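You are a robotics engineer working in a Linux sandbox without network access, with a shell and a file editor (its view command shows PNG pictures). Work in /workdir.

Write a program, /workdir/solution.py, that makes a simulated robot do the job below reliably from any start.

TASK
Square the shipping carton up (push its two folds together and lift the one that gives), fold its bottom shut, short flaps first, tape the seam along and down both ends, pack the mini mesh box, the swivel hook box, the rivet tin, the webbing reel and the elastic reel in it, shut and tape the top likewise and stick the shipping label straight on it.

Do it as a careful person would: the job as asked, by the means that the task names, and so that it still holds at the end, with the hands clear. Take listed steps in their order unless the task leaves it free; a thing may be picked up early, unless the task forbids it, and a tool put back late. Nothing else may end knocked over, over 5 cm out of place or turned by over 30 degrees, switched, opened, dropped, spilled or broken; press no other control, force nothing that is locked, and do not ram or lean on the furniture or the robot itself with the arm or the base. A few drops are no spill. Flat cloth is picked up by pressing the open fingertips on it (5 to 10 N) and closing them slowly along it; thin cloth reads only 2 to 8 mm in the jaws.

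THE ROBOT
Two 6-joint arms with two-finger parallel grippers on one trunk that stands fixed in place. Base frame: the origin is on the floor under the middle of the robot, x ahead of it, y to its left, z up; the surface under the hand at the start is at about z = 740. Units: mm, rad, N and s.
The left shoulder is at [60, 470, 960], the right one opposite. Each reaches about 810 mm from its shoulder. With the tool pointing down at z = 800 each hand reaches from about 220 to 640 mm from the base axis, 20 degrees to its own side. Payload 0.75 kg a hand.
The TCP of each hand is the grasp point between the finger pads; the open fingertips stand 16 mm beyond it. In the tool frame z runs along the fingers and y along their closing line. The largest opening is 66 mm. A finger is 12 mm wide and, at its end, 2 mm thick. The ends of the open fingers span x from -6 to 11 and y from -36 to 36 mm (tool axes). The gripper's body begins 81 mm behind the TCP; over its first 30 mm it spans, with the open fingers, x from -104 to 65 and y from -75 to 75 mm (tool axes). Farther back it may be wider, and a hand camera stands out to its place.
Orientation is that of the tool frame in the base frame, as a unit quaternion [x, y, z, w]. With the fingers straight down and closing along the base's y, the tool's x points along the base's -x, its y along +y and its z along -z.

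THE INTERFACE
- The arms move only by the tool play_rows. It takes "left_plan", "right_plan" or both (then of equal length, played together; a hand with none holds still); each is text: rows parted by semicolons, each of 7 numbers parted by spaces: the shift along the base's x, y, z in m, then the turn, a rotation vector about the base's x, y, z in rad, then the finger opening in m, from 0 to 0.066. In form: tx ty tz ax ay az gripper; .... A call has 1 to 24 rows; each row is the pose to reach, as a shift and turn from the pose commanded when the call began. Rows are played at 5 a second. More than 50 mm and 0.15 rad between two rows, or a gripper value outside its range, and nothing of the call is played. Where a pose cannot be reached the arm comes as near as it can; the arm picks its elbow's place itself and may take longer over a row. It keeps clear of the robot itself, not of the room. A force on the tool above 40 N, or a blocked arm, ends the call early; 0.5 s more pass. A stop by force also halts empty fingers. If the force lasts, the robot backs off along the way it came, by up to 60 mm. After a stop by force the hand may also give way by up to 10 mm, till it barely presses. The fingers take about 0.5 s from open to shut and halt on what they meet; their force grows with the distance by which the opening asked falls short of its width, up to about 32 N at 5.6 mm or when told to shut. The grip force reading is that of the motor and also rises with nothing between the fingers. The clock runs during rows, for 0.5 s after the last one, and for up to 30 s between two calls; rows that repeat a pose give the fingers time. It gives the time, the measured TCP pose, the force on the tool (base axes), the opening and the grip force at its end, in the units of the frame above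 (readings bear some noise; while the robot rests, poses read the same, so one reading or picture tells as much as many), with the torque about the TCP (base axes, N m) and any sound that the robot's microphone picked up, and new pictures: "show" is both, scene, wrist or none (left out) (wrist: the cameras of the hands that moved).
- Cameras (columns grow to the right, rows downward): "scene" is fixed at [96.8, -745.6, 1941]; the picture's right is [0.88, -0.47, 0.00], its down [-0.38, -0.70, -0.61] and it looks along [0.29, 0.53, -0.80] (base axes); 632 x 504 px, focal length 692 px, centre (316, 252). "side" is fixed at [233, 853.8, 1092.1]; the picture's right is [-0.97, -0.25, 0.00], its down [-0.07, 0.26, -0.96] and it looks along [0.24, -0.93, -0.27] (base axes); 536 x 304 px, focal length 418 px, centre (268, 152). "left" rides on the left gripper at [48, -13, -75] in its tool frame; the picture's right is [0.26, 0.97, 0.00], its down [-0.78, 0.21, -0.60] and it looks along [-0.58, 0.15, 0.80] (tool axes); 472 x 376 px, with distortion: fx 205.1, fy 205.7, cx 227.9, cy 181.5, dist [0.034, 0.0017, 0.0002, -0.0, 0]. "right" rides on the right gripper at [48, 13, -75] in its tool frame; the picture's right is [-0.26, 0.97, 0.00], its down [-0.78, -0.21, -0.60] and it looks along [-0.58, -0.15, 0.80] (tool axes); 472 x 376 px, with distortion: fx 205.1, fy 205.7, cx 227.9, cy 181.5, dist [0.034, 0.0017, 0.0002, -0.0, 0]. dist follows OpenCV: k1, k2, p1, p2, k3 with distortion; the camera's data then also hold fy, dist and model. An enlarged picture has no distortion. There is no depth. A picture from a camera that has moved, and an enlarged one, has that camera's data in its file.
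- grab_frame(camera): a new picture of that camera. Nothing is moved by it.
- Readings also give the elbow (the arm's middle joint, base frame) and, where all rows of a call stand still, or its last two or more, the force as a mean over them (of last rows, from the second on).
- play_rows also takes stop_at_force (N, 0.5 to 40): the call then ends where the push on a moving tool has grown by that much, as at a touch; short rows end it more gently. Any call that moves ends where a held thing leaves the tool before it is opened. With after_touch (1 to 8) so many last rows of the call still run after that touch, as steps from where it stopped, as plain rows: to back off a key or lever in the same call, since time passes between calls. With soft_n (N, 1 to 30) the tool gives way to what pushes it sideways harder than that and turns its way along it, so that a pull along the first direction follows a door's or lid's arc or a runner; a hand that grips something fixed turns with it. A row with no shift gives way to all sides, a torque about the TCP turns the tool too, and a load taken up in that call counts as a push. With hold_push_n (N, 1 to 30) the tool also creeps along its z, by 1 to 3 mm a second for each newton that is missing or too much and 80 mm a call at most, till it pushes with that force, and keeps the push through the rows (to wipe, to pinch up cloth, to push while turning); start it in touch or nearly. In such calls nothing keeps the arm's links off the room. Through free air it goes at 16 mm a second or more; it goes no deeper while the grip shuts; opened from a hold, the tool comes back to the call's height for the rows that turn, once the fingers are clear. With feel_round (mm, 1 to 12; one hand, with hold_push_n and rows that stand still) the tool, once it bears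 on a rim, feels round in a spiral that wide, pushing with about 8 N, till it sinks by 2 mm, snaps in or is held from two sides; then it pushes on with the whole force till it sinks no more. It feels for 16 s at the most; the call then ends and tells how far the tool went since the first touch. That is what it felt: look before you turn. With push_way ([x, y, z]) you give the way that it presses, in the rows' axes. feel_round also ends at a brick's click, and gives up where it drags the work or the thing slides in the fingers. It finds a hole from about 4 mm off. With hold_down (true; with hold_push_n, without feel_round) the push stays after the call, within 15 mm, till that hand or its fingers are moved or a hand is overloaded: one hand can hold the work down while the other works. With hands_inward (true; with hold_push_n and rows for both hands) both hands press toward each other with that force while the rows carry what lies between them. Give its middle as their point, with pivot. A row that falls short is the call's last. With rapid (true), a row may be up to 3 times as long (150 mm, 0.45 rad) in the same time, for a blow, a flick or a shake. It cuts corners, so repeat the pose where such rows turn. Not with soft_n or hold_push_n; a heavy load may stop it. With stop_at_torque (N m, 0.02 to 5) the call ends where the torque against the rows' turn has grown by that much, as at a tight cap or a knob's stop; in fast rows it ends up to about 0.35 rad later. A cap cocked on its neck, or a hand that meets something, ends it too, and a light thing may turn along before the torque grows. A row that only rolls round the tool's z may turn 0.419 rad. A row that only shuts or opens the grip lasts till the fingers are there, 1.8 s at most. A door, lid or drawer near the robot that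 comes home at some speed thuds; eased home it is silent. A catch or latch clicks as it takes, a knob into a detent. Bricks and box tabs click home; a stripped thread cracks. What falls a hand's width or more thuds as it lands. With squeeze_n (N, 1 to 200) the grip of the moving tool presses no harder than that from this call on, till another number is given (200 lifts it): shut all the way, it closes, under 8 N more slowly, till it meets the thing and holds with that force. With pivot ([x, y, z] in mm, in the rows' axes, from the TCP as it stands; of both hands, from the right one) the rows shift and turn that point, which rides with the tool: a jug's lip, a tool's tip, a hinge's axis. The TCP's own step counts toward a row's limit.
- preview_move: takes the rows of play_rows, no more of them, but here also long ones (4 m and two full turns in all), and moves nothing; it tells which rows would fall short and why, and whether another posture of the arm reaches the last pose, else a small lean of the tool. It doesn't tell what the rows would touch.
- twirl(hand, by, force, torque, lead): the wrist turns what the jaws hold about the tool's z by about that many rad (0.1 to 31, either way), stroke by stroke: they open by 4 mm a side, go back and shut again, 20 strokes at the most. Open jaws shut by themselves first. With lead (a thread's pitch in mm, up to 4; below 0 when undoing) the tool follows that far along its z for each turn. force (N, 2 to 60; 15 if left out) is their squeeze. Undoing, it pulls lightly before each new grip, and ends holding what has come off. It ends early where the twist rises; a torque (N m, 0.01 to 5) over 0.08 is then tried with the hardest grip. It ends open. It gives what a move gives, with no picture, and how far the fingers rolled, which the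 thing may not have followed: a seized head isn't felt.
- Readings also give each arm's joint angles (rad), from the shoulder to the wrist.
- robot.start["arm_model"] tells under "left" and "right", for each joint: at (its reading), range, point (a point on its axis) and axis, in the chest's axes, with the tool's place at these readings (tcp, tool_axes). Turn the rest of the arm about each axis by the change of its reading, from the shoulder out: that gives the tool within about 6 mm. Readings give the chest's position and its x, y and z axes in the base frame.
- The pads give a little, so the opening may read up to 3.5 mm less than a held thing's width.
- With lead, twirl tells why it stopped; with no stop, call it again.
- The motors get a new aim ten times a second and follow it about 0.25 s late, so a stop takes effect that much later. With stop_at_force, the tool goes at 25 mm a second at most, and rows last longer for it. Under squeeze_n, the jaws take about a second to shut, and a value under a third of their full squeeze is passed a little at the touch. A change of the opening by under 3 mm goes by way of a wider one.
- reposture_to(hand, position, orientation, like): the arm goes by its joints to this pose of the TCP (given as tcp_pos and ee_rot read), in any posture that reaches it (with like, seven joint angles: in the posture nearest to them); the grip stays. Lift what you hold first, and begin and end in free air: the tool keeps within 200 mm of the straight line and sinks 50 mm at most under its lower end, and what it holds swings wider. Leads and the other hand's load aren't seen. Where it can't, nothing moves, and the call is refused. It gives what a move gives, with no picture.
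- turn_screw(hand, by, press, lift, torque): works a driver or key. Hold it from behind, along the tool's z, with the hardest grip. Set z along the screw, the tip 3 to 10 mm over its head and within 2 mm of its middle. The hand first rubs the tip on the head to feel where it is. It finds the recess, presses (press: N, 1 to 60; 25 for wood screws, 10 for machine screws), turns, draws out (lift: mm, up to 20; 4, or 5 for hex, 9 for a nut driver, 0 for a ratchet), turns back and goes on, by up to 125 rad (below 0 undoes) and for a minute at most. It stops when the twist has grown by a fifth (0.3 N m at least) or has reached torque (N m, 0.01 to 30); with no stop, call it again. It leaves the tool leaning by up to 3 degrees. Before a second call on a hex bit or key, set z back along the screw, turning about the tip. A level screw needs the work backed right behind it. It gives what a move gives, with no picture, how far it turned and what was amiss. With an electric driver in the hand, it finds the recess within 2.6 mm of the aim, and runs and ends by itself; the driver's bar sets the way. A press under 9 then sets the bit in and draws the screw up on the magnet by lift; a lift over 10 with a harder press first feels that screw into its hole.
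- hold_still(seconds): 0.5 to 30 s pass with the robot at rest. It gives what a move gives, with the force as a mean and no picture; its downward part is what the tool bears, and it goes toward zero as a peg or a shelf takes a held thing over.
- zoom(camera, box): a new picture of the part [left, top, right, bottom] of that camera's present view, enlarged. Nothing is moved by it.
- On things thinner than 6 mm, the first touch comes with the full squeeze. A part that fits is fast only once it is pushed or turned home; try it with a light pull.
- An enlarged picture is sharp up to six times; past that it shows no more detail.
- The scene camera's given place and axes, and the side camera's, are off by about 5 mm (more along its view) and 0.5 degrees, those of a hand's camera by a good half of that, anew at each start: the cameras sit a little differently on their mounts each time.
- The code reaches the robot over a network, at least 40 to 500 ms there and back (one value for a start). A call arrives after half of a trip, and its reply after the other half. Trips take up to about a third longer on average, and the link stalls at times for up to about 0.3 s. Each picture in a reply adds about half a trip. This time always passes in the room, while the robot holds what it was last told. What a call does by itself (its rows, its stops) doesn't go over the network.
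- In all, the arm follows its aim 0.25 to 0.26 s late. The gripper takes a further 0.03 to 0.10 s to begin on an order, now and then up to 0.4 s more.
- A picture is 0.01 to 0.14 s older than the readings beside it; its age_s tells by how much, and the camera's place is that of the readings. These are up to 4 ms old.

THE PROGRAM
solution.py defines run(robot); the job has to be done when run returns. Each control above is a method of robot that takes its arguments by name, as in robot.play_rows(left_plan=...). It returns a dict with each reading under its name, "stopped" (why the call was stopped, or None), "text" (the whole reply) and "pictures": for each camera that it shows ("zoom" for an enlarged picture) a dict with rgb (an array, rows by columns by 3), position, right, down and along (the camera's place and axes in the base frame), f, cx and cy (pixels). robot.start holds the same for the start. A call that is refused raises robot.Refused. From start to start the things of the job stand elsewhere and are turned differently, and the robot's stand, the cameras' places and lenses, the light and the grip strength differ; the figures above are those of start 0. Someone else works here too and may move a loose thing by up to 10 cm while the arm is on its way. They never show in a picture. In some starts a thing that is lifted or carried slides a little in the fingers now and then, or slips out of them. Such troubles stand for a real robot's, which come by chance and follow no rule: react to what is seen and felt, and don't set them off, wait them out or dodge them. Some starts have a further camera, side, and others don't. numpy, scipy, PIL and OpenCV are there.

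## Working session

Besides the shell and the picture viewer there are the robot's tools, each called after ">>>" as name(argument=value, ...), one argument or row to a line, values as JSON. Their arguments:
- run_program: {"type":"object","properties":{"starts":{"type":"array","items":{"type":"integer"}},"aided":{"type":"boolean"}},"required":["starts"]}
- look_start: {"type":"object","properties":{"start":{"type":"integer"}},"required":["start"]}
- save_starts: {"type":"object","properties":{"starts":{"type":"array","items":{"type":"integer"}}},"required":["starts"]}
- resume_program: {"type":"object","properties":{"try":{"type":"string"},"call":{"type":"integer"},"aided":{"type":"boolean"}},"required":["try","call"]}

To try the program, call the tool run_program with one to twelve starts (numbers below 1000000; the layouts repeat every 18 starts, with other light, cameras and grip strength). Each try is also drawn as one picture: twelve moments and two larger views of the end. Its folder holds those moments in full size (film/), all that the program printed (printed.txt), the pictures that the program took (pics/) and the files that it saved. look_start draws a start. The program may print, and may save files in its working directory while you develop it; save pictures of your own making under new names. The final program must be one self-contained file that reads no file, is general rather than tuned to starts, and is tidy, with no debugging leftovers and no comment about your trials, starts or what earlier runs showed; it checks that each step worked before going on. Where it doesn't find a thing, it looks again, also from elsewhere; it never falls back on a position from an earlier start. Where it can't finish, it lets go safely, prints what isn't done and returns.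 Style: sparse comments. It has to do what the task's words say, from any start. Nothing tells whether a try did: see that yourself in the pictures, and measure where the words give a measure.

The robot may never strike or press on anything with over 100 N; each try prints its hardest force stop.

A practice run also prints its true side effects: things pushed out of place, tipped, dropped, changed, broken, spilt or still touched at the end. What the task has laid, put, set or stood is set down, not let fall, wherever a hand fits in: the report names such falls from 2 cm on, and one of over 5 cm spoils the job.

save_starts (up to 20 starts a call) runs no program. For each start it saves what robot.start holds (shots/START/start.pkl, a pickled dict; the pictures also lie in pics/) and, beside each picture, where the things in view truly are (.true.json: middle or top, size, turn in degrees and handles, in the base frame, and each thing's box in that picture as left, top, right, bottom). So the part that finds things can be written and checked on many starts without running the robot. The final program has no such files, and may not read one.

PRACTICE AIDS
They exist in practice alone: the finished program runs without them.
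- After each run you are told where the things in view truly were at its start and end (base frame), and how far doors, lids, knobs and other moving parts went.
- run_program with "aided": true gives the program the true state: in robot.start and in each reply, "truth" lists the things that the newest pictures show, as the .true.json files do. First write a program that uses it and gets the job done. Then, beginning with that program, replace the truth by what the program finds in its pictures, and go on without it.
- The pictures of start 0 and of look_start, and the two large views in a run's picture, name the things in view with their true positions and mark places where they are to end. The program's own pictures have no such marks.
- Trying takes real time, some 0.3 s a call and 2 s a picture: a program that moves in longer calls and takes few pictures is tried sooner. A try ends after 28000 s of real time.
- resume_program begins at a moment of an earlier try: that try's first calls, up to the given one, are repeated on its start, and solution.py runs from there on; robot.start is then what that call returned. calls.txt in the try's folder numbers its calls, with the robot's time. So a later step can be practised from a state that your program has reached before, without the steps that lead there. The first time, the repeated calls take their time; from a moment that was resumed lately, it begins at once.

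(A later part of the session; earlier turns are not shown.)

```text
truly, parts that move: shipping carton back bottom flap turns from 90 (shut) to 0 (open) degrees: 0 at the start, -1.4 to 90.3 on the way, 90 at the end; shipping carton right bottom flap turns from 90 (shut) to 0 (open) degrees: -0 at the start, -0 to 143.3 on the way, 89.7 at the end; shipping carton back wall turns from 90 (shut) to 0 (open) degrees: 178 at the start, 45 to 178 on the way, 90.8 at the end; shipping carton front bottom flap turns from 90 (shut) to 0 (open) degrees: 0 at the start, -1.5 to 90.3 on the way, 90 at the end; shipping carton left bottom flap turns from 90 (shut) to 0 (open) degrees: 0 at the start, 0 to 146 on the way, 89.7 at the end; shipping carton left wall turns from 90 (shut) to 0 (open) degrees: 2 at the start, 2 to 135.1 on the way, 89.2 at the end; shipping carton back top flap turns from 90 (shut) to 0 (open) degrees: 0 at the start, -76.8 to 90.3 on the way, 90.1 at the end; shipping carton right top flap turns from 90 (shut) to 0 (open) degrees: -0 at the start, -0 to 139.3 on the way, 89.9 at the end
The carton is packed and labelled.

start 195: the program ran to its end; ended at 1280 s after 700 calls; force stops 0; side effects: none; picture: runs/110_start195/film.png
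truly, at the start (base frame, mm): shipping carton middle [453.0, 130.0, 742.0], turned -98.0 degrees; mini mesh box middle [563.0, 517.0, 762.0], turned 0.0 degrees; shipping carton inside top [409.0, 136.0, 828.0], turned -98.0 degrees; swivel hook box middle [518.0, 432.0, 757.0], turned 0.0 degrees; rivet tin middle [620.0, 432.0, 756.0], turned 0.0 degrees; webbing reel middle [513.0, 345.0, 759.0], turned 0.0 degrees; elastic reel middle [613.0, 345.0, 765.0], turned 0.0 degrees; shipping label middle [696.0, -312.0, 815.0], turned -97.0 degrees; shipping carton back bottom flap middle [338.0, -26.0, 752.0], turned to 0.0 degrees (shut 90.0, open 0.0); shipping carton right bottom flap middle [337.0, -61.0, 745.0], turned to -0.0 degrees (shut 90.0, open 0.0); shipping carton back wall middle [431.0, -38.0, 752.0], turned to 178.0 degrees (shut 90.0, open 0.0); shipping carton back top flap middle [524.0, -51.0, 752.0], turned to 0.0 degrees (shut 90.0, open 0.0); shipping carton front bottom flap middle [360.0, 143.0, 742.0], turned to 0.0 degrees (shut 90.0, open 0.0); shipping carton left bottom flap middle [369.0, 177.0, 749.0], turned to 0.0 degrees (shut 90.0, open 0.0); blue tape gun middle [407.0, -241.0, 769.0], turned 2.0 degrees; shipping carton left wall middle [458.0, 165.0, 749.0], turned to 2.0 degrees (shut 90.0, open 0.0)
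truly, at the end (base frame, mm): shipping carton middle [312.0, -66.0, 792.0], turned 145.0 degrees; mini mesh box middle [360.0, 9.0, 761.0], turned -126.0 degrees; shipping carton inside top [361.0, 6.0, 748.0], turned 145.0 degrees; swivel hook box middle [285.0, 45.0, 760.0], turned -122.0 degrees; rivet tin middle [425.0, -48.0, 759.0], turned -125.0 degrees; webbing reel middle [340.0, -18.0, 794.0], turned -126.0 degrees; elastic reel middle [379.0, 32.0, 800.0], turned -126.0 degrees; shipping label middle [336.0, -27.0, 845.0], turned 55.0 degrees; blue tape gun middle [407.0, -277.0, 769.0], turned 0.0 degrees; shipping carton right top flap middle [296.0, 52.0, 839.0], turned to 90.0 degrees (shut 90.0, open 0.0); shipping carton back top flap middle [385.0, 43.0, 843.0], turned to 90.1 degrees (shut 90.0, open 0.0); shipping carton back wall middle [409.0, 78.0, 792.0], turned to 90.7 degrees (shut 90.0, open 0.0); picking tray middle [565.0, 430.0, 746.0], turned 0.0 degrees; shipping carton front top flap middle [336.0, -30.0, 843.0], turned to 90.2 degrees (shut 90.0, open 0.0); shipping carton left top flap middle [425.0, -39.0, 839.0], turned to 90.0 degrees (shut 90.0, open 0.0); shipping carton right wall middle [260.0, 76.0, 792.0], turned to 89.3 degrees (shut 90.0, open 0.0)
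truly, parts that move: shipping carton back bottom flap turns from 90 (shut) to 0 (open) degrees: 0 at the start, -1.5 to 90.3 on the way, 90 at the end; shipping carton right bottom flap turns from 90 (shut) to 0 (open) degrees: -0 at the start, -0 to 142.2 on the way, 89.7 at the end; shipping carton back wall turns from 90 (shut) to 0 (open) degrees: 178 at the start, 45 to 178 on the way, 90.7 at the end; shipping carton back top flap turns from 90 (shut) to 0 (open) degrees: 0 at the start, -75.4 to 90.3 on the way, 90.1 at the end; shipping carton front bottom flap turns from 90 (shut) to 0 (open) degrees: 0 at the start, -1.3 to 90.3 on the way, 90 at the end; shipping carton left bottom flap turns from 90 (shut) to 0 (open) degrees: 0 at the start, 0 to 147.1 on the way, 89.7 at the end; shipping carton left wall turns from 90 (shut) to 0 (open) degrees: 2 at the start, 2 to 135 on the way, 89.3 at the end; shipping carton left top flap turns from 90 (shut) to 0 (open) degrees: 0 at the start, 0 to 141.3 on the way, 90 at the end
The carton is packed and labelled.

start 196: the program ran to its end; ended at 1354 s after 715 calls; force stops 0; side effects: none; picture: runs/110_start196/film.png
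truly, at the start (base frame, mm): shipping carton middle [477.0, -42.0, 742.0], turned -83.0 degrees; mini mesh box middle [524.0, 330.0, 762.0], turned -2.0 degrees; shipping carton inside top [433.0, -47.0, 828.0], turned -83.0 degrees; swivel hook box middle [476.0, 246.0, 757.0], turned -2.0 degrees; rivet tin middle [578.0, 243.0, 756.0], turned -2.0 degrees; webbing reel middle [468.0, 160.0, 759.0], turned -2.0 degrees; elastic reel middle [568.0, 156.0, 765.0], turned -2.0 degrees; shipping label middle [709.0, -440.0, 815.0], turned -115.0 degrees; shipping carton front bottom flap middle [384.0, -53.0, 742.0], turned to 0.0 degrees (shut 90.0, open 0.0); shipping carton left bottom flap middle [384.0, -18.0, 749.0], turned to 0.0 degrees (shut 90.0, open 0.0); shipping carton back bottom flap middle [405.0, -222.0, 752.0], turned to 0.0 degrees (shut 90.0, open 0.0); shipping carton right bottom flap middle [413.0, -256.0, 745.0], turned to -0.0 degrees (shut 90.0, open 0.0); shipping carton left wall middle [473.0, -7.0, 749.0], turned to 2.0 degrees (shut 90.0, open 0.0); shipping carton back wall middle [498.0, -211.0, 752.0], turned to 178.0 degrees (shut 90.0, open 0.0); shipping carton right wall middle [502.0, -246.0, 745.0], turned to 2.0 degrees (shut 90.0, open 0.0); shipping carton left top flap middle [562.0, 4.0, 749.0], turned to 0.0 degrees (shut 90.0, open 0.0)
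truly, at the end (base frame, mm): shipping carton middle [321.0, -69.0, 792.0], turned 155.0 degrees; mini mesh box middle [357.0, 6.0, 761.0], turned -116.0 degrees; shipping carton inside top [357.0, 10.0, 748.0], turned 155.0 degrees; swivel hook box middle [277.0, 34.0, 760.0], turned -111.0 degrees; rivet tin middle [432.0, -37.0, 759.0], turned -116.0 degrees; webbing reel middle [342.0, -17.0, 794.0], turned -93.0 degrees; elastic reel middle [370.0, 39.0, 800.0], turned -94.0 degrees; shipping label middle [334.0, -28.0, 845.0], turned 66.0 degrees; blue tape gun middle [458.0, -469.0, 769.0], turned 19.0 degrees; picking tray middle [526.0, 245.0, 746.0], turned -1.0 degrees; shipping carton back wall middle [393.0, 89.0, 792.0], turned to 90.2 degrees (shut 90.0, open 0.0); shipping carton back top flap middle [375.0, 49.0, 843.0], turned to 90.1 degrees (shut 90.0, open 0.0); shipping carton right top flap middle [285.0, 43.0, 839.0], turned to 89.9 degrees (shut 90.0, open 0.0); shipping carton front top flap middle [339.0, -30.0, 843.0], turned to 90.2 degrees (shut 90.0, open 0.0); navy mesh sample middle [359.0, 606.0, 756.0]; shipping carton left top flap middle [428.0, -23.0, 839.0], turned to 89.9 degrees (shut 90.0, open 0.0)
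truly, parts that move: shipping carton front bottom flap turns from 90 (shut) to 0 (open) degrees: 0 at the start, -1.4 to 90.3 on the way, 90 at the end; shipping carton left bottom flap turns from 90 (shut) to 0 (open) degrees: 0 at the start, 0 to 145.9 on the way, 89.7 at the end; shipping carton back bottom flap turns from 90 (shut) to 0 (open) degrees: 0 at the start, -1.4 to 90.3 on the way, 90 at the end; shipping carton right bottom flap turns from 90 (shut) to 0 (open) degrees: -0 at the start, -0 to 142.7 on the way, 89.7 at the end; shipping carton left wall turns from 90 (shut) to 0 (open) degrees: 2 at the start, 2 to 135 on the way, 89.8 at the end; shipping carton back wall turns from 90 (shut) to 0 (open) degrees: 178 at the start, 45 to 178 on the way, 90.2 at the end; shipping carton right wall turns from 90 (shut) to 0 (open) degrees: 2 at the start, 2 to 135 on the way, 89.8 at the end; shipping carton left top flap turns from 90 (shut) to 0 (open) degrees: 0 at the start, 0 to 138.5 on the way, 89.9 at the end
The carton is packed and labelled.

start 197: the program ran to its end; ended at 1490 s after 714 calls; force stops 0; side effects: none; picture: runs/110_start197/film.png
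truly, at the start (base frame, mm): shipping carton middle [396.0, 5.0, 742.0], turned -87.0 degrees; mini mesh box middle [341.0, 398.0, 762.0], turned 13.0 degrees; shipping carton inside top [351.0, 2.0, 828.0], turned -87.0 degrees; swivel hook box middle [316.0, 305.0, 757.0], turned 13.0 degrees; rivet tin middle [415.0, 328.0, 756.0], turned 13.0 degrees; webbing reel middle [331.0, 219.0, 759.0], turned 13.0 degrees; elastic reel middle [428.0, 241.0, 765.0], turned 13.0 degrees; shipping label middle [649.0, -408.0, 815.0], turned -82.0 degrees; picking tray middle [361.0, 310.0, 746.0], turned 13.0 degrees; shipping carton front bottom flap middle [302.0, 0.0, 742.0], turned to 0.0 degrees (shut 90.0, open 0.0); shipping carton left bottom flap middle [304.0, 35.0, 749.0], turned to 0.0 degrees (shut 90.0, open 0.0); shipping carton left wall middle [394.0, 40.0, 749.0], turned to 2.0 degrees (shut 90.0, open 0.0); shipping carton back bottom flap middle [311.0, -170.0, 752.0], turned to 0.0 degrees (shut 90.0, open 0.0); shipping carton back wall middle [405.0, -165.0, 752.0], turned to 178.0 degrees (shut 90.0, open 0.0); shipping carton front top flap middle [490.0, 10.0, 742.0], turned to 0.0 degrees (shut 90.0, open 0.0); shipping carton left top flap middle [484.0, 45.0, 749.0], turned to 0.0 degrees (shut 90.0, open 0.0)
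truly, at the end (base frame, mm): shipping carton middle [305.0, -78.0, 792.0], turned 147.0 degrees; mini mesh box middle [351.0, -4.0, 761.0], turned -125.0 degrees; shipping carton inside top [352.0, -5.0, 748.0], turned 147.0 degrees; swivel hook box middle [276.0, 31.0, 760.0], turned -120.0 degrees; rivet tin middle [412.0, -57.0, 759.0], turned -101.0 degrees; webbing reel middle [331.0, -30.0, 794.0], turned -79.0 degrees; elastic reel middle [366.0, 21.0, 800.0], turned -102.0 degrees; shipping label middle [329.0, -38.0, 845.0], turned 56.0 degrees; blue tape gun middle [367.0, -341.0, 769.0], turned -26.0 degrees; picking tray middle [365.0, 315.0, 746.0], turned 13.0 degrees; shipping carton back top flap middle [375.0, 32.0, 843.0], turned to 90.1 degrees (shut 90.0, open 0.0); shipping carton right top flap middle [286.0, 38.0, 839.0], turned to 89.9 degrees (shut 90.0, open 0.0); shipping carton back wall middle [399.0, 68.0, 792.0], turned to 90.5 degrees (shut 90.0, open 0.0); shipping carton front top flap middle [328.0, -42.0, 843.0], turned to 90.2 degrees (shut 90.0, open 0.0); shipping carton left top flap middle [417.0, -48.0, 839.0], turned to 89.9 degrees (shut 90.0, open 0.0); shipping carton right wall middle [250.0, 62.0, 792.0], turned to 89.5 degrees (shut 90.0, open 0.0)
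truly, parts that move: shipping carton front bottom flap turns from 90 (shut) to 0 (open) degrees: 0 at the start, -1.2 to 90.3 on the way, 90 at the end; shipping carton left bottom flap turns from 90 (shut) to 0 (open) degrees: 0 at the start, 0 to 147.5 on the way, 89.7 at the end; shipping carton left wall turns from 90 (shut) to 0 (open) degrees: 2 at the start, 2 to 135 on the way, 89.5 at the end; shipping carton back bottom flap turns from 90 (shut) to 0 (open) degrees: 0 at the start, -1.4 to 90.3 on the way, 90 at the end; shipping carton back wall turns from 90 (shut) to 0 (open) degrees: 178 at the start, 45 to 178 on the way, 90.5 at the end; shipping carton front top flap turns from 90 (shut) to 0 (open) degrees: 0 at the start, -74.2 to 90.3 on the way, 90.2 at the end; shipping carton left top flap turns from 90 (shut) to 0 (open) degrees: 0 at the start, 0 to 140.8 on the way, 89.9 at the end; shipping carton back top flap turns from 90 (shut) to 0 (open) degrees: 0 at the start, -75.5 to 90.3 on the way, 90.1 at the end
The carton is packed and labelled.

start 198: the program ran to its end; ended at 1560 s after 702 calls; force stops 0; side effects: none; picture: runs/110_start198/film.png
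truly, at the start (base frame, mm): shipping carton middle [445.0, -60.0, 742.0], turned -84.0 degrees; mini mesh box middle [599.0, 241.0, 762.0], turned -106.0 degrees; shipping carton inside top [400.0, -65.0, 828.0], turned -84.0 degrees; swivel hook box middle [529.0, 308.0, 757.0], turned -106.0 degrees; rivet tin middle [502.0, 210.0, 756.0], turned -106.0 degrees; webbing reel middle [447.0, 336.0, 759.0], turned -106.0 degrees; elastic reel middle [420.0, 240.0, 765.0], turned -106.0 degrees; shipping label middle [636.0, -415.0, 815.0], turned -95.0 degrees; shipping carton front bottom flap middle [351.0, -70.0, 742.0], turned to 0.0 degrees (shut 90.0, open 0.0); shipping carton left bottom flap middle [351.0, -35.0, 749.0], turned to 0.0 degrees (shut 90.0, open 0.0); shipping carton back bottom flap middle [370.0, -239.0, 752.0], turned to 0.0 degrees (shut 90.0, open 0.0); shipping carton left wall middle [441.0, -25.0, 749.0], turned to 2.0 degrees (shut 90.0, open 0.0); shipping carton right bottom flap middle [378.0, -274.0, 745.0], turned to -0.0 degrees (shut 90.0, open 0.0); shipping carton back wall middle [463.0, -229.0, 752.0], turned to 178.0 degrees (shut 90.0, open 0.0); shipping carton front top flap middle [538.0, -50.0, 742.0], turned to 0.0 degrees (shut 90.0, open 0.0); shipping carton left top flap middle [530.0, -16.0, 749.0], turned to 0.0 degrees (shut 90.0, open 0.0)
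truly, at the end (base frame, mm): shipping carton middle [311.0, -75.0, 792.0], turned 146.0 degrees; mini mesh box middle [359.0, 1.0, 761.0], turned 55.0 degrees; shipping carton inside top [359.0, -3.0, 748.0], turned 146.0 degrees; swivel hook box middle [282.0, 34.0, 760.0], turned 60.0 degrees; rivet tin middle [422.0, -54.0, 759.0], turned 148.0 degrees; webbing reel middle [339.0, -26.0, 794.0], turned 122.0 degrees; elastic reel middle [372.0, 23.0, 800.0], turned 140.0 degrees; shipping label middle [331.0, -38.0, 845.0], turned 56.0 degrees; blue tape gun middle [420.0, -457.0, 769.0], turned -13.0 degrees; picking tray middle [516.0, 270.0, 746.0], turned -105.0 degrees; shipping carton front top flap middle [335.0, -39.0, 843.0], turned to 90.2 degrees (shut 90.0, open 0.0); shipping carton left top flap middle [423.0, -46.0, 839.0], turned to 89.9 degrees (shut 90.0, open 0.0); shipping carton right top flap middle [293.0, 42.0, 839.0], turned to 89.9 degrees (shut 90.0, open 0.0); shipping carton back top flap middle [382.0, 35.0, 843.0], turned to 90.1 degrees (shut 90.0, open 0.0); shipping carton back wall middle [406.0, 70.0, 792.0], turned to 90.7 degrees (shut 90.0, open 0.0); shipping carton left wall middle [460.0, -70.0, 792.0], turned to 89.3 degrees (shut 90.0, open 0.0)
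truly, parts that move: shipping carton front bottom flap turns from 90 (shut) to 0 (open) degrees: 0 at the start, -1.4 to 90.3 on the way, 90 at the end; shipping carton left bottom flap turns from 90 (shut) to 0 (open) degrees: 0 at the start, 0 to 146.2 on the way, 89.7 at the end; shipping carton back bottom flap turns from 90 (shut) to 0 (open) degrees: 0 at the start, -1.4 to 90.3 on the way, 90 at the end; shipping carton left wall turns from 90 (shut) to 0 (open) degrees: 2 at the start, 2 to 135 on the way, 89.3 at the end; shipping carton right bottom flap turns from 90 (shut) to 0 (open) degrees: -0 at the start, -0 to 140.2 on the way, 89.7 at the end; shipping carton back wall turns from 90 (shut) to 0 (open) degrees: 178 at the start, 45 to 178 on the way, 90.7 at the end; shipping carton front top flap turns from 90 (shut) to 0 (open) degrees: 0 at the start, -77 to 90.3 on the way, 90.2 at the end; shipping carton left top flap turns from 90 (shut) to 0 (open) degrees: 0 at the start, 0 to 140.7 on the way, 89.9 at the end
The carton is packed and labelled.

start 199: the program ran to its end; ended at 1261 s after 675 calls; force stops 0; side effects: none; picture: runs/110_start199/film.png
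truly, at the start (base frame, mm): shipping carton middle [426.0, 79.0, 742.0], turned -89.0 degrees; mini mesh box middle [742.0, 366.0, 762.0], turned -78.0 degrees; shipping carton inside top [382.0, 78.0, 828.0], turned -89.0 degrees; swivel hook box middle [650.0, 392.0, 757.0], turned -78.0 degrees; rivet tin middle [671.0, 292.0, 756.0], turned -78.0 degrees; webbing reel middle [564.0, 378.0, 759.0], turned -78.0 degrees; elastic reel middle [585.0, 281.0, 765.0], turned -78.0 degrees; shipping label middle [690.0, -325.0, 815.0], turned -92.0 degrees; shipping carton back bottom flap middle [336.0, -93.0, 752.0], turned to 0.0 degrees (shut 90.0, open 0.0); shipping carton right bottom flap middle [341.0, -128.0, 745.0], turned to -0.0 degrees (shut 90.0, open 0.0); shipping carton front bottom flap middle [333.0, 77.0, 742.0], turned to 0.0 degrees (shut 90.0, open 0.0); shipping carton left wall middle [426.0, 114.0, 749.0], turned to 2.0 degrees (shut 90.0, open 0.0); shipping carton back wall middle [430.0, -91.0, 752.0], turned to 178.0 degrees (shut 90.0, open 0.0); shipping carton left bottom flap middle [336.0, 112.0, 749.0], turned to 0.0 degrees (shut 90.0, open 0.0); picking tray middle [654.0, 347.0, 746.0], turned -78.0 degrees; shipping carton right wall middle [431.0, -126.0, 745.0], turned to 2.0 degrees (shut 90.0, open 0.0)
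truly, at the end (base frame, mm): shipping carton middle [297.0, -70.0, 792.0], turned 144.0 degrees; mini mesh box middle [347.0, 5.0, 761.0], turned -127.0 degrees; shipping carton inside top [348.0, 1.0, 748.0], turned 144.0 degrees; swivel hook box middle [271.0, 37.0, 760.0], turned -121.0 degrees; rivet tin middle [407.0, -54.0, 759.0], turned 166.0 degrees; webbing reel middle [327.0, -20.0, 794.0], turned 165.0 degrees; elastic reel middle [364.0, 27.0, 800.0], turned 167.0 degrees; shipping label middle [321.0, -31.0, 845.0], turned 55.0 degrees; blue tape gun middle [442.0, -309.0, 769.0], turned 10.0 degrees; shipping carton left top flap middle [411.0, -44.0, 839.0], turned to 89.9 degrees (shut 90.0, open 0.0); shipping carton front top flap middle [323.0, -34.0, 843.0], turned to 90.2 degrees (shut 90.0, open 0.0); shipping carton right top flap middle [283.0, 48.0, 839.0], turned to 89.9 degrees (shut 90.0, open 0.0); shipping carton back top flap middle [372.0, 38.0, 843.0], turned to 90.1 degrees (shut 90.0, open 0.0); shipping carton back wall middle [397.0, 73.0, 792.0], turned to 90.8 degrees (shut 90.0, open 0.0); shipping carton left wall middle [446.0, -69.0, 792.0], turned to 89.2 degrees (shut 90.0, open 0.0); shipping carton right wall middle [248.0, 73.0, 792.0], turned to 89.2 degrees (shut 90.0, open 0.0)
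truly, parts that move: shipping carton back bottom flap turns from 90 (shut) to 0 (open) degrees: 0 at the start, -1.5 to 90.3 on the way, 90 at the end; shipping carton right bottom flap turns from 90 (shut) to 0 (open) degrees: -0 at the start, -0 to 142.4 on the way, 89.7 at the end; shipping carton front bottom flap turns from 90 (shut) to 0 (open) degrees: 0 at the start, -1.1 to 90.3 on the way, 90 at the end; shipping carton left wall turns from 90 (shut) to 0 (open) degrees: 2 at the start, 2 to 135 on the way, 89.2 at the end; shipping carton back wall turns from 90 (shut) to 0 (open) degrees: 178 at the start, 45 to 178 on the way, 90.8 at the end; shipping carton left bottom flap turns from 90 (shut) to 0 (open) degrees: 0 at the start, 0 to 145.8 on the way, 89.7 at the end; shipping carton right wall turns from 90 (shut) to 0 (open) degrees: 2 at the start, 2 to 135 on the way, 89.2 at the end; shipping carton left top flap turns from 90 (shut) to 0 (open) degrees: 0 at the start, 0 to 141.3 on the way, 89.9 at the end
The carton is packed and labelled.

start 200: the program ran to its end; ended at 1307 s after 698 calls; force stops 0; side effects: none; picture: runs/110_start200/film.png
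truly, at the start (base frame, mm): shipping carton middle [436.0, 31.0, 742.0], turned -89.0 degrees; mini mesh box middle [652.0, 328.0, 762.0], turned -90.0 degrees; shipping carton inside top [392.0, 30.0, 828.0], turned -89.0 degrees; swivel hook box middle [567.0, 372.0, 757.0], turned -90.0 degrees; rivet tin middle [567.0, 270.0, 756.0], turned -90.0 degrees; webbing reel middle [480.0, 377.0, 759.0], turned -90.0 degrees; elastic reel middle [480.0, 277.0, 765.0], turned -90.0 degrees; shipping label middle [646.0, -401.0, 815.0], turned -83.0 degrees; picking tray middle [562.0, 327.0, 746.0], turned -90.0 degrees; shipping carton front bottom flap middle [342.0, 29.0, 742.0], turned to 0.0 degrees (shut 90.0, open 0.0); shipping carton left bottom flap middle [346.0, 65.0, 749.0], turned to 0.0 degrees (shut 90.0, open 0.0); shipping carton back bottom flap middle [345.0, -141.0, 752.0], turned to 0.0 degrees (shut 90.0, open 0.0); shipping carton left wall middle [436.0, 66.0, 749.0], turned to 2.0 degrees (shut 90.0, open 0.0); shipping carton right bottom flap middle [350.0, -176.0, 745.0], turned to -0.0 degrees (shut 90.0, open 0.0); shipping carton back wall middle [439.0, -139.0, 752.0], turned to 178.0 degrees (shut 90.0, open 0.0); shipping carton right wall middle [440.0, -174.0, 745.0], turned to 2.0 degrees (shut 90.0, open 0.0)
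truly, at the end (base frame, mm): shipping carton middle [308.0, -76.0, 792.0], turned 146.0 degrees; mini mesh box middle [357.0, -3.0, 761.0], turned -125.0 degrees; shipping carton inside top [357.0, -4.0, 748.0], turned 146.0 degrees; swivel hook box middle [281.0, 31.0, 760.0], turned -121.0 degrees; rivet tin middle [421.0, -60.0, 759.0], turned 169.0 degrees; webbing reel middle [339.0, -29.0, 794.0], turned 169.0 degrees; elastic reel middle [372.0, 20.0, 800.0], turned 167.0 degrees; shipping label middle [327.0, -39.0, 846.0], turned 56.0 degrees; blue tape gun middle [415.0, -404.0, 769.0], turned 16.0 degrees; shipping carton front top flap middle [332.0, -40.0, 843.0], turned to 90.2 degrees (shut 90.0, open 0.0); shipping carton left top flap middle [421.0, -48.0, 839.0], turned to 89.9 degrees (shut 90.0, open 0.0); shipping carton right top flap middle [291.0, 41.0, 839.0], turned to 89.9 degrees (shut 90.0, open 0.0); picking tray middle [568.0, 334.0, 746.0], turned -90.0 degrees; shipping carton back top flap middle [380.0, 33.0, 843.0], turned to 90.1 degrees (shut 90.0, open 0.0); shipping carton back wall middle [405.0, 68.0, 792.0], turned to 90.5 degrees (shut 90.0, open 0.0); shipping carton left wall middle [457.0, -72.0, 792.0], turned to 89.5 degrees (shut 90.0, open 0.0)
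truly, parts that move: shipping carton front bottom flap turns from 90 (shut) to 0 (open) degrees: 0 at the start, -1.4 to 90.3 on the way, 90 at the end; shipping carton left bottom flap turns from 90 (shut) to 0 (open) degrees: 0 at the start, 0 to 145.5 on the way, 89.7 at the end; shipping carton back bottom flap turns from 90 (shut) to 0 (open) degrees: 0 at the start, -1.5 to 90.3 on the way, 90 at the end; shipping carton left wall turns from 90 (shut) to 0 (open) degrees: 2 at the start, 2 to 135 on the way, 89.5 at the end; shipping carton right bottom flap turns from 90 (shut) to 0 (open) degrees: -0 at the start, -0 to 141.5 on the way, 89.7 at the end; shipping carton back wall turns from 90 (shut) to 0 (open) degrees: 178 at the start, 45 to 178 on the way, 90.5 at the end; shipping carton right wall turns from 90 (shut) to 0 (open) degrees: 2 at the start, 2 to 135 on the way, 89.5 at the end; shipping carton left top flap turns from 90 (shut) to 0 (open) degrees: 0 at the start, 0 to 140.6 on the way, 89.9 at the end
The carton is packed and labelled.
```

```bash
cd /workdir; grep "!!" runs/110_start*/log.txt | cut -c1-230; grep -h "  tape \[" runs/110_start*/log.txt | awk '{$1="";print}' | sort | uniq -c; awk '$1>=740' runs/110_start193/log.txt | cut -c1-240 | tail -70
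```

```text
runs/110_start189/log.txt:248 !! miss 1 carton share 0.62 | stand:1414 see_carton:1430 _found:2287
runs/110_start189/log.txt:248 !! miss 2 carton share 0.62 | see_carton:1431 seek_carton:1440 _found:2287
runs/110_start190/log.txt:238 !! miss 1 carton share 0.63 | stand:1414 see_carton:1430 _found:2287
runs/110_start190/log.txt:238 !! miss 2 carton share 0.54 | see_carton:1431 seek_carton:1440 _found:2287
runs/110_start190/log.txt:700 !! play Slipped the swivel hook box has slipped out of the hand | pack:2013 transfer:2021 pick:2065
runs/110_start193/log.txt:921 !! STOP stopped in row 21 (left hand): the force on the tool passed its limit at 53 N (the reading | fold_short:1458 | [(array([292.,  63., 851.]), array([-1.,  4.,  2.])), (array([429., -29., 822.]),
runs/110_start193/log.txt:964 !! STOP stopped in row 21 (left hand): the force on the tool passed its limit at 56 N (the reading | fold_short:1458 | [(array([300.,  63., 851.]), array([1., 0., 1.])), (array([430., -29., 819.]), ar
runs/110_start193/log.txt:1028 !! STOP stopped in row 21 (left hand): the force on the tool passed its limit at 56 N (the reading | fold_short:1458 | [(array([301.,  65., 851.]), array([ 1., -2.,  1.])), (array([432., -27., 818.])
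runs/110_start193/log.txt:1093 !! STOP stopped in row 21 (left hand): the force on the tool passed its limit at 52 N (the reading | fold_short:1458 | [(array([300.,  65., 851.]), array([-0., -0.,  1.])), (array([432., -25., 823.])
runs/110_start194/log.txt:655 !! play Slipped the tape gun has slipped out of the hand | seal:1689 return_gun:1737 lay_gun:1995
runs/110_start194/log.txt:704 !! hang True
runs/110_start194/log.txt:1404 !! play Slipped the tape gun has slipped out of the hand | seal:1689 return_gun:1737 lay_gun:1994
runs/110_start194/log.txt:1453 !! drag
runs/110_start194/log.txt:1502 !! hang True
runs/110_start196/log.txt:1320 !! miss 1 tray share 0.30 | slide:1276 approach:1076 _found:2287
runs/110_start198/log.txt:809 !! play Slipped the swivel hook box has slipped out of the hand | pack:2013 transfer:2021 pick:2065
      1  tape [1. 0.92 1. ]
     22  tape [1. 1. 1.]
      set down from 769 to 752
      set down from 768 to 752
752       packed rivet tin [80. -9.]
      set down from 772 to 756
785       packed mini mesh box [-2.  4.]
      set down from 804 to 789
823       packed webbing reel [ -4. -31.]
      set down from 816 to 797
865       packed elastic reel [-15.  28.]
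872    weak carton 0.78 | see_carton:1430 _found:2288
872       carton [348.  -5.] -35 sh -2 [ -1. -43.   1. -44.] | pack:2015
921 !! STOP stopped in row 21 (left hand): the force on the tool passed its limit at 53 N (the reading | fold_short:1458 | [(array([292.,  63., 851.]), array([-1.,  4.,  2.])), (array([429., -29., 822.]), array([-2., -1., -1.]))]
947       carton [351.  -5.] -35 sh -2 [ 59. -43.  76. -44.] | fold_short:1462
964 !! STOP stopped in row 21 (left hand): the force on the tool passed its limit at 56 N (the reading | fold_short:1458 | [(array([300.,  63., 851.]), array([1., 0., 1.])), (array([430., -29., 819.]), array([-2.,  0., -2.]))]
1011       carton [351.  -4.] -35 sh -2 [ 59. -43.  79. -44.] | fold_short:1462
1028 !! STOP stopped in row 21 (left hand): the force on the tool passed its limit at 56 N (the reading | fold_short:1458 | [(array([301.,  65., 851.]), array([ 1., -2.,  1.])), (array([432., -27., 818.]), array([ 1.,  3., -2.]))]
1076       carton [351.  -3.] -35 sh -2 [ 60. -43.  80. -44.] | fold_short:1462
1093 !! STOP stopped in row 21 (left hand): the force on the tool passed its limit at 52 N (the reading | fold_short:1458 | [(array([300.,  65., 851.]), array([-0., -0.,  1.])), (array([432., -25., 823.]), array([-3., -1., -2.]))]
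1139       carton [350.  -2.] -35 sh -2 [ 60. -43.  80. -44.] | fold_short:1462
```

```bash
cd /workdir && awk '/def see_carton/,/def shut_long/' src/f_carton.py; ls runs/110_start193/pics | grep png | tail -40 | tr '\n' ' '
```

```text
    def see_carton(self, hands=SIDE, **flaps):
        """Gives the carton's pose and its flaps' angles (degrees); flaps: those that moved, and whereto."""
        sweeps = [(6, rad(np.arange(-30, 31, 2)))]
        for flap, angle in flaps.items():
            self.belief.x[self.belief.at['carton'][7 + FLAPS.index(flap)]] = rad(angle)
            sweeps.append((7 + FLAPS.index(flap), rad(np.arange(-60, 98, 3))))
        self.mind('carton')
        views = [self.look(h, self.place('carton')[:3, 3], -60 * SIDE[h], 55, 340, 0) for h in hands]
        least = .5 if min(self.belief['carton'][[8, 10]]) > 1.2 else .72
        if not self.find('carton', views, 40, 12, least=least, sweeps=sweeps):
            self.seek_carton(views, least, sweeps)
        return self.place('carton'), dict(zip(FLAPS, deg(self.belief['carton'][7:])))

    def seek_carton(self, views, least, sweeps):
        """Searches more widely, also for a carton that has gone askew, and looks from further places."""
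        index, middle = self.belief.at['carton'][6], self.place('carton')[:3, 3]
        for lenience, how in zip((1, .95, .87, .8), LOOKS):
            for shear in (0, 25, -25, 12, -12):
                self.belief.x[index] = rad(shear)
                if self.find('carton', views, 110, 45, least=least * lenience, sweeps=sweeps):
                    return
            views = [self.look('right', middle, *how)]
        raise Failed('the carton is not to be seen')

    def fold_short(self):
        """Bends both short flaps far in, so that they stay level when let go."""
        flaps = self.centre_carton()[1]
        for seconds, least in ((10, 81.5), (30, 81.5), (30, 80), (30, 78)):
            for h in ('right', 'left'):
                if flaps[h] < 15:
                    self.crack_short(self.place('carton'), h)
            K = self.place('carton')
            ways = {h: [poke(K, h, *p) for p in ((-20, 70, 8), (25, 62, 10), (46, 30, 22), (42, 0, 32), (31, -49, 32))]
                    for h in SIDE}
            for h, way in ways.items():
                self.swing(h, way[0], way[1:], 0)
            self.settle(**{h: way[0] for h, way in ways.items()})
            self.move(**ways, step=10, press=SIDE)
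            self.wait(seconds)
            self.move(**{h: [poke(K, h, 42, z, 32) for z in (0, 30)] for h in SIDE}, step=6)
            self.move(**{h: [poke(K, h, 30, 55, 24), poke(K, h, -35, 65, 8)] for h in SIDE}, step=30)
            self.see_carton(left=84, right=84)
            flaps = self.centre_carton()[1]
            if min(flaps['left'], flaps['right']) > least:
                return
        raise Failed('the short flaps do not stay down')

    def crack_short(self, K, h):
        """Breaks a short flap's crease while the other hand backs the opposite wall."""
        other, u = OTHER[h], SIDE[h] * K[:3, 0]

        def backing(gap, z=-16):
            if other == 'right':
                return poke(K, other, -10 - gap, z, 10)
            return K @ touch([-124 - gap, 0, z], -X, lean(33, 0), Y)

        fold = [poke(K, h, x, z, 8) for x, z in ((-40, 65), (-25, 60), (-6, 60), (20, 55), (44, 42), (56, 16))]
        self.swing(other, backing(30, 50), [backing(0)], 60 * (h == 'right'))
        self.swing(h, fold[0], fold[1:], 0)
        self.move(**{h: fold[1], other: backing(20)})
        self.settle(**{h: fold[1], other: backing(20)})
        self.move(**{h: fold[2], other: backing(0)}, step=10, press=SIDE)
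        self.move(**{h: fold[3:5], 'f' + h[0]: [5 * u, 6 * u], 'f' + other[0]: -4 * u}, step=8, press=SIDE)
        self.move(**{h: fold[5]}, fl=0, fr=0, step=10, press=SIDE)
        self.move(**{h: fold[4::-2], other: [backing(20), backing(30, 50)]}, step=20)

    def crack_long(self):
        """Breaks the creases of the long flaps in turn, each against the other hand."""
        K = self.place('carton')
        v = K[:3, 1]

        def near(*angles, r=70):
            return [on_flap(K, 'right', angle, r, -20) for angle in angles]

        def far(*angles, r=64):
            return [on_flap(K, 'left', angle, r, -20, 54) for angle in angles]

        def off(poses, gap):
            return shift(poses[0], gap * v)

        self.swing('right', off(near(0, r=110), -18), near(0, 55), 0)
        self.swing('left', off(far(0, r=126), 14), far(0, r=36) + far(50), 54)
        self.move(left=off(far(0, r=36), 14), right=off(near(0), -18))
        self.settle(left=off(far(0, r=36), 14), right=off(near(0), -18))
        self.move(left=far(0, r=36), right=near(0), step=8, press=SIDE)
        self.move(right=near(20), fl=-8 * v, step=8, press=SIDE)
        self.move(right=near(40, 55), fl=-3 * v, step=8, press=SIDE)
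        self.move(right=near(40, 15) + [off(near(0, r=60), -15), off(near(0, r=-12), -15)] + near(0, r=-12),
                  fl=0, step=15, press=SIDE)
        self.move(left=[off(far(0, r=36), 8), off(far(0), 8)] + far(0), step=12, press=SIDE)
        self.move(left=far(20), fl=-7 * v, step=8, press=SIDE)
        self.move(left=far(40, 50), fl=-4 * v, step=8, press=SIDE)
        self.move(left=far(40, 10), fl=0, step=15, press=SIDE)
        self.move(left=far(10, r=125), right=[off(near(0, r=-12), -15), off(near(0, r=70), -30)])
        self.check_long(20)

    def gather_long(self):
        """Pushes both spread flaps in at once, so that the carton stays in its place."""
        K, flaps = self.place('carton'), deg(self.belief['carton'][[8, 10]])
        arcs = {h: [on_flap(K, h, a, 64, 30) for a in np.linspace(angle, 65, 6)]
                for h, angle in zip(('right', 'left'), flaps)}
        aside = {h: shift(arc[0], 28 * SIDE[h] * K[:3, 1]) for h, arc in arcs.items()}
        for h in SIDE:
            self.swing(h, up(aside[h], 90), [aside[h]] + arcs[h], 0)
        self.move(**aside)
        self.settle(**aside)
        self.move(**arcs, step=10, press=SIDE)
        self.wait(3)
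        self.move(**{h: arc[4:1:-1] + [up(arc[2], 60)] for h, arc in arcs.items()}, step=15)
        self.check_long(15)

    def check_long(self, expected):
        if min(self.see_carton(near=expected, far=expected)[1][flap] for flap in ('near', 'far')) < 3:
            raise Failed('a long flap has not folded')

    def shut_long(self):
250_right.png 253_left.png 256_right.png 277_right.png 281_right.png 296_left.png 306_left.png 308_left.png 313_left.png 345_right.png 348_left.png 351_right.png 352_left.png 353_right.png 356_left.png 359_right.png 378_left.png 381_right.png 409_left.png 412_right.png 417_left.png 436_left.png 439_left.png 459_left.png 462_left.png 477_left.png 482_left.png 501_left.png 505_left.png 524_left.png 527_left.png 530_right.png 564_left.png 567_right.png 580_left.png 583_right.png 596_left.png 599_right.png 612_left.png 615_right.png 
```

View /workdir/runs/110_start193/film.png

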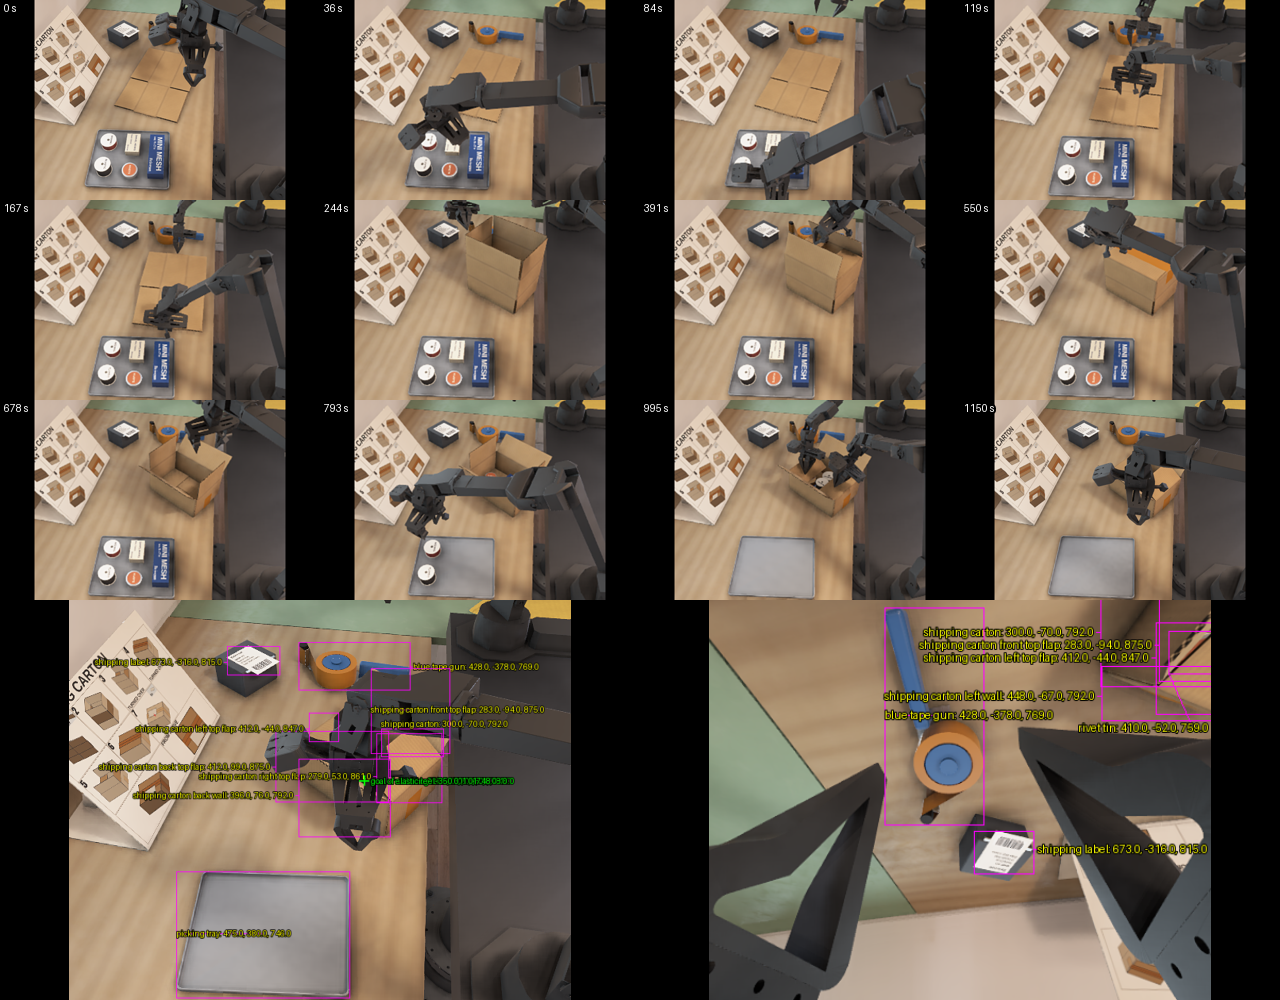

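```bash
cd /workdir && python3 - <<'E'
import cv2,numpy as np
d='runs/110_start193/pics/'
ims=[cv2.imread(d+f+'.png') for f in ('505_left','524_left','564_left','567_right')]
ims=[cv2.resize(i[0:260,70:400],None,fx=2,fy=2,interpolation=cv2.INTER_CUBIC) for i in ims]
cv2.imwrite('m.png',np.vstack([np.hstack(ims[:2]),np.hstack(ims[2:])]))
E
for n in "elastic reel" "webbing reel" "mini mesh"; do echo $n; grep -h "packed $n" runs/1[01]*_start*/log.txt | sed 's/.*\[/[/' | tr '\n' ' '; echo; done; grep -n -A10 "^PACKING" src/*.py; grep -n -B1 -A14 "def item_shape\|def loose_item\|def poke\|^ITEMS\|^KIT" src/*.py | cut -c1-170
```

```text
elastic reel
[-2. 31.] [ 0. 31.] [ 1. 31.] [ 2. 28.] [ 4. 25.] [ 0. 32.] [-3. 29.] [ 5. 30.] [-0. 29.] [ 0. 30.] [-0. 31.] [-1. 30.] [-0. 28.] [-2. 33.] [-4. 30.] [-1. 31.] [-2. 32.] [-1. 30.] [-2. 32.] [-2. 32.] [-2. 32.] [-1. 36.] [-1. 31.] [-2. 31.] [-2. 32.] [-5. 33.] [-15.  28.] [-2. 32.] [-1. 33.] [-2. 33.] [-3. 31.] [-3. 29.] [-3. 31.] [-2. 30.] 
webbing reel
[  0. -28.] [ -1. -30.] [ -1. -30.] [  0. -28.] [  0. -33.] [  1. -29.] [ -0. -30.] [  1. -32.] [ -1. -29.] [ -1. -30.] [  9. -35.] [ -3. -29.] [ -2. -31.] [ -2. -32.] [ -1. -29.] [ -4. -29.] [ -1. -32.] [  0. -31.] [ -1. -29.] [ -1. -29.] [ -2. -30.] [ -3. -29.] [ -1. -29.] [ -3. -30.] [ -3. -29.] [ -0. -28.] [ -3. -30.] [ -4. -31.] [ -3. -31.] [ -4. -30.] [ -2. -28.] [ -4. -31.] [ -2. -28.] [ -4. -28.] [ -1. -29.] 
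mini mesh
[ 0. -2.] [-1. -1.] [-7.  5.] [ 0. -3.] [-1.  5.] [-0. -1.] [4. 5.] [-0. -1.] [ 3. -1.] [ 2. -3.] [-1.  2.] [-2.  0.] [-3.  4.] [-2. -4.] [-1. -1.] [-5.  4.] [0. 2.] [-1.  1.] [-2.  3.] [-2.  1.] [2. 1.] [-4.  3.] [-1.  3.] [-4.  4.] [-0.  6.] [-0.  1.] [-1.  4.] [-2.  4.] [-0.  1.] [-3.  4.] [ 1. -2.] [-2.  2.] [-2.  3.] [-2.  3.] [0. 2.] 
src/f_carton.py:7:PACKING = {'swivel hook box': (48, 26, 18, 8, -26, -10, 748), 'rivet tin': (52, 24, 17, 8, 26, -10, 748),
src/f_carton.py-8-           'mini mesh box': (52, 36, 22, 4, 0, 0, 744), 'webbing reel': (56, 30, 20, 8, 0, -31, 780),
src/f_carton.py-9-           'elastic reel': (52, 42, 20, 0, 0, 31, 780)}
src/f_carton.py-10-FLAPS = ('left', 'near', 'right', 'far')
src/f_carton.py-11-
src/f_carton.py-12-
src/f_carton.py-13-def together(rows):
src/f_carton.py-14-    """Turns a list of moves into one move along all of them."""
src/f_carton.py-15-    return {key: [row[key] for row in rows] for key in rows[0]}
src/f_carton.py-16-
src/f_carton.py-17-
src/c_shapes.py-140-    ('roll up', 57.6, Ry(rad(-6.7)) @ Rx(np.pi / 2)))}
src/c_shapes.py:141:KIT = {'mini mesh box': (0, 90), 'swivel hook box': (-45, 5), 'rivet tin': (57, 5), 'webbing reel': (-50, -82),
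src/c_shapes.py-142-       'elastic reel': (50, -82)}
src/c_shapes.py-143-SHAPES = {
src/c_shapes.py-144-    'flat carton': flat_carton, 'tube': tube, 'carton': carton, 'held gun': steady(gun_front()),
src/c_shapes.py-145-    'mini mesh box': steady(Shape([oblong(150, 52, 36)], dict(blue=oblong(140, 44, 36, 40).mean(1)))),
src/c_shapes.py-146-    'swivel hook box': steady(Shape([oblong(75, 48, 26)], dict(white=oblong(63, 38, 26, 25).mean(1)))),
src/c_shapes.py-147-    'rivet tin': steady(Shape([circle(26, 24)], dict(orange=circle(16, 24, n=6)[:, 0]))),
src/c_shapes.py-148-    'webbing reel': steady(Shape([circle(28, 30)], dict(white=circle(21, 30, n=8)[:, 0]))),
src/c_shapes.py-149-    'elastic reel': steady(Shape([circle(26, 42)], dict(white=circle(19, 42, n=8)[:, 0]))),
src/c_shapes.py-150-    'tray': steady(Shape([oblong(220, 270, 12, 30, 15)], dict(grey=oblong(200, 250, 4, 80).mean(1)), slack=2)),
src/c_shapes.py-151-    'fingers': steady(Shape([line(*np.multiply(ends, [1, s, 1]), gap=6) for s in (1, -1) for ends in (
src/c_shapes.py-152-        ([-.4, 33.2, 16], [7.4, 33.2, 16]), ([-2, 33.3, 14], [-11.3, 35.6, -16]),
src/c_shapes.py-153-        ([8.9, 36.4, 14], [15.5, 47.3, -16]))], slack=.1)),
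src/c_shapes.py-154-    'label': steady(Shape([oblong(114, 76, 0)], dict(white=oblong(106, 68, 0, 30).mean(1)), slack=1)),
src/c_shapes.py-155-    'gun': steady(gun_from(Z)),
--
src/f_carton.py-23-
src/f_carton.py:24:def poke(K, h, x, z, y):
src/f_carton.py-25-    """The shut hand at its short flap, x inward of the crease, leaning clear of the long flaps."""
src/f_carton.py-26-    return K @ tips([-SIDE[h] * (122 - x), y, z], Rx(rad(20)) @ frame(lean(8, 90 - 90 * SIDE[h]), -X))
src/f_carton.py-27-
src/f_carton.py-28-
src/f_carton.py-29-def on_wall(h, M, gap, shear, tilt, azimuth, turn):
src/f_carton.py-30-    """The hand on its long wall at M; the left one turns the carton about the right one's fingertips."""
src/f_carton.py-31-    closing = np.cross(Y, lean(48, azimuth)) if h == 'left' else Rz(rad(azimuth)) @ Y
src/f_carton.py-32-    R = Ry(-rad(turn) * (h == 'left')) @ frame(lean(tilt, azimuth), closing)
src/f_carton.py-33-    return M @ touch(SIDE[h] * (Rz(-shear) @ Y * 87 + (2 + gap) * Y), SIDE[h] * Y, R[:, 2], R[:, 1])
src/f_carton.py-34-
src/f_carton.py-35-
src/f_carton.py-36-def on_flap(K, h, angle, r, u, opening=0):
src/f_carton.py-37-    """The hand outside its long flap, r from the crease; open fingers straddle the flap."""
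src/f_carton.py-38-    normal = Rx(SIDE[h] * rad(angle)) @ Y * SIDE[h]
--
src/f_carton.py-90-
src/f_carton.py:91:def loose_item(name):
src/f_carton.py-92-    return [30, 30, 1.5, 0, 0, 10 * ('box' in name)]
src/f_carton.py-93-
src/f_carton.py-94-
src/f_carton.py-95-def pinch(skew):
src/f_carton.py-96-    """The hand on the label, from the point that it pinches."""
src/f_carton.py-97-    return tips([0, 0, 0], frame(lean(50, 0), -lean(140, 0)) @ Ry(rad(skew)))
src/f_carton.py-98-
src/f_carton.py-99-
src/f_carton.py-100-class Job(Finder):
src/f_carton.py-101-    def __init__(self, robot):
src/f_carton.py-102-        super().__init__(robot)
src/f_carton.py-103-        self.faults = []
src/f_carton.py-104-        self.firm = False  # whether the tape needs a harder press down the near end
src/f_carton.py-105-
```

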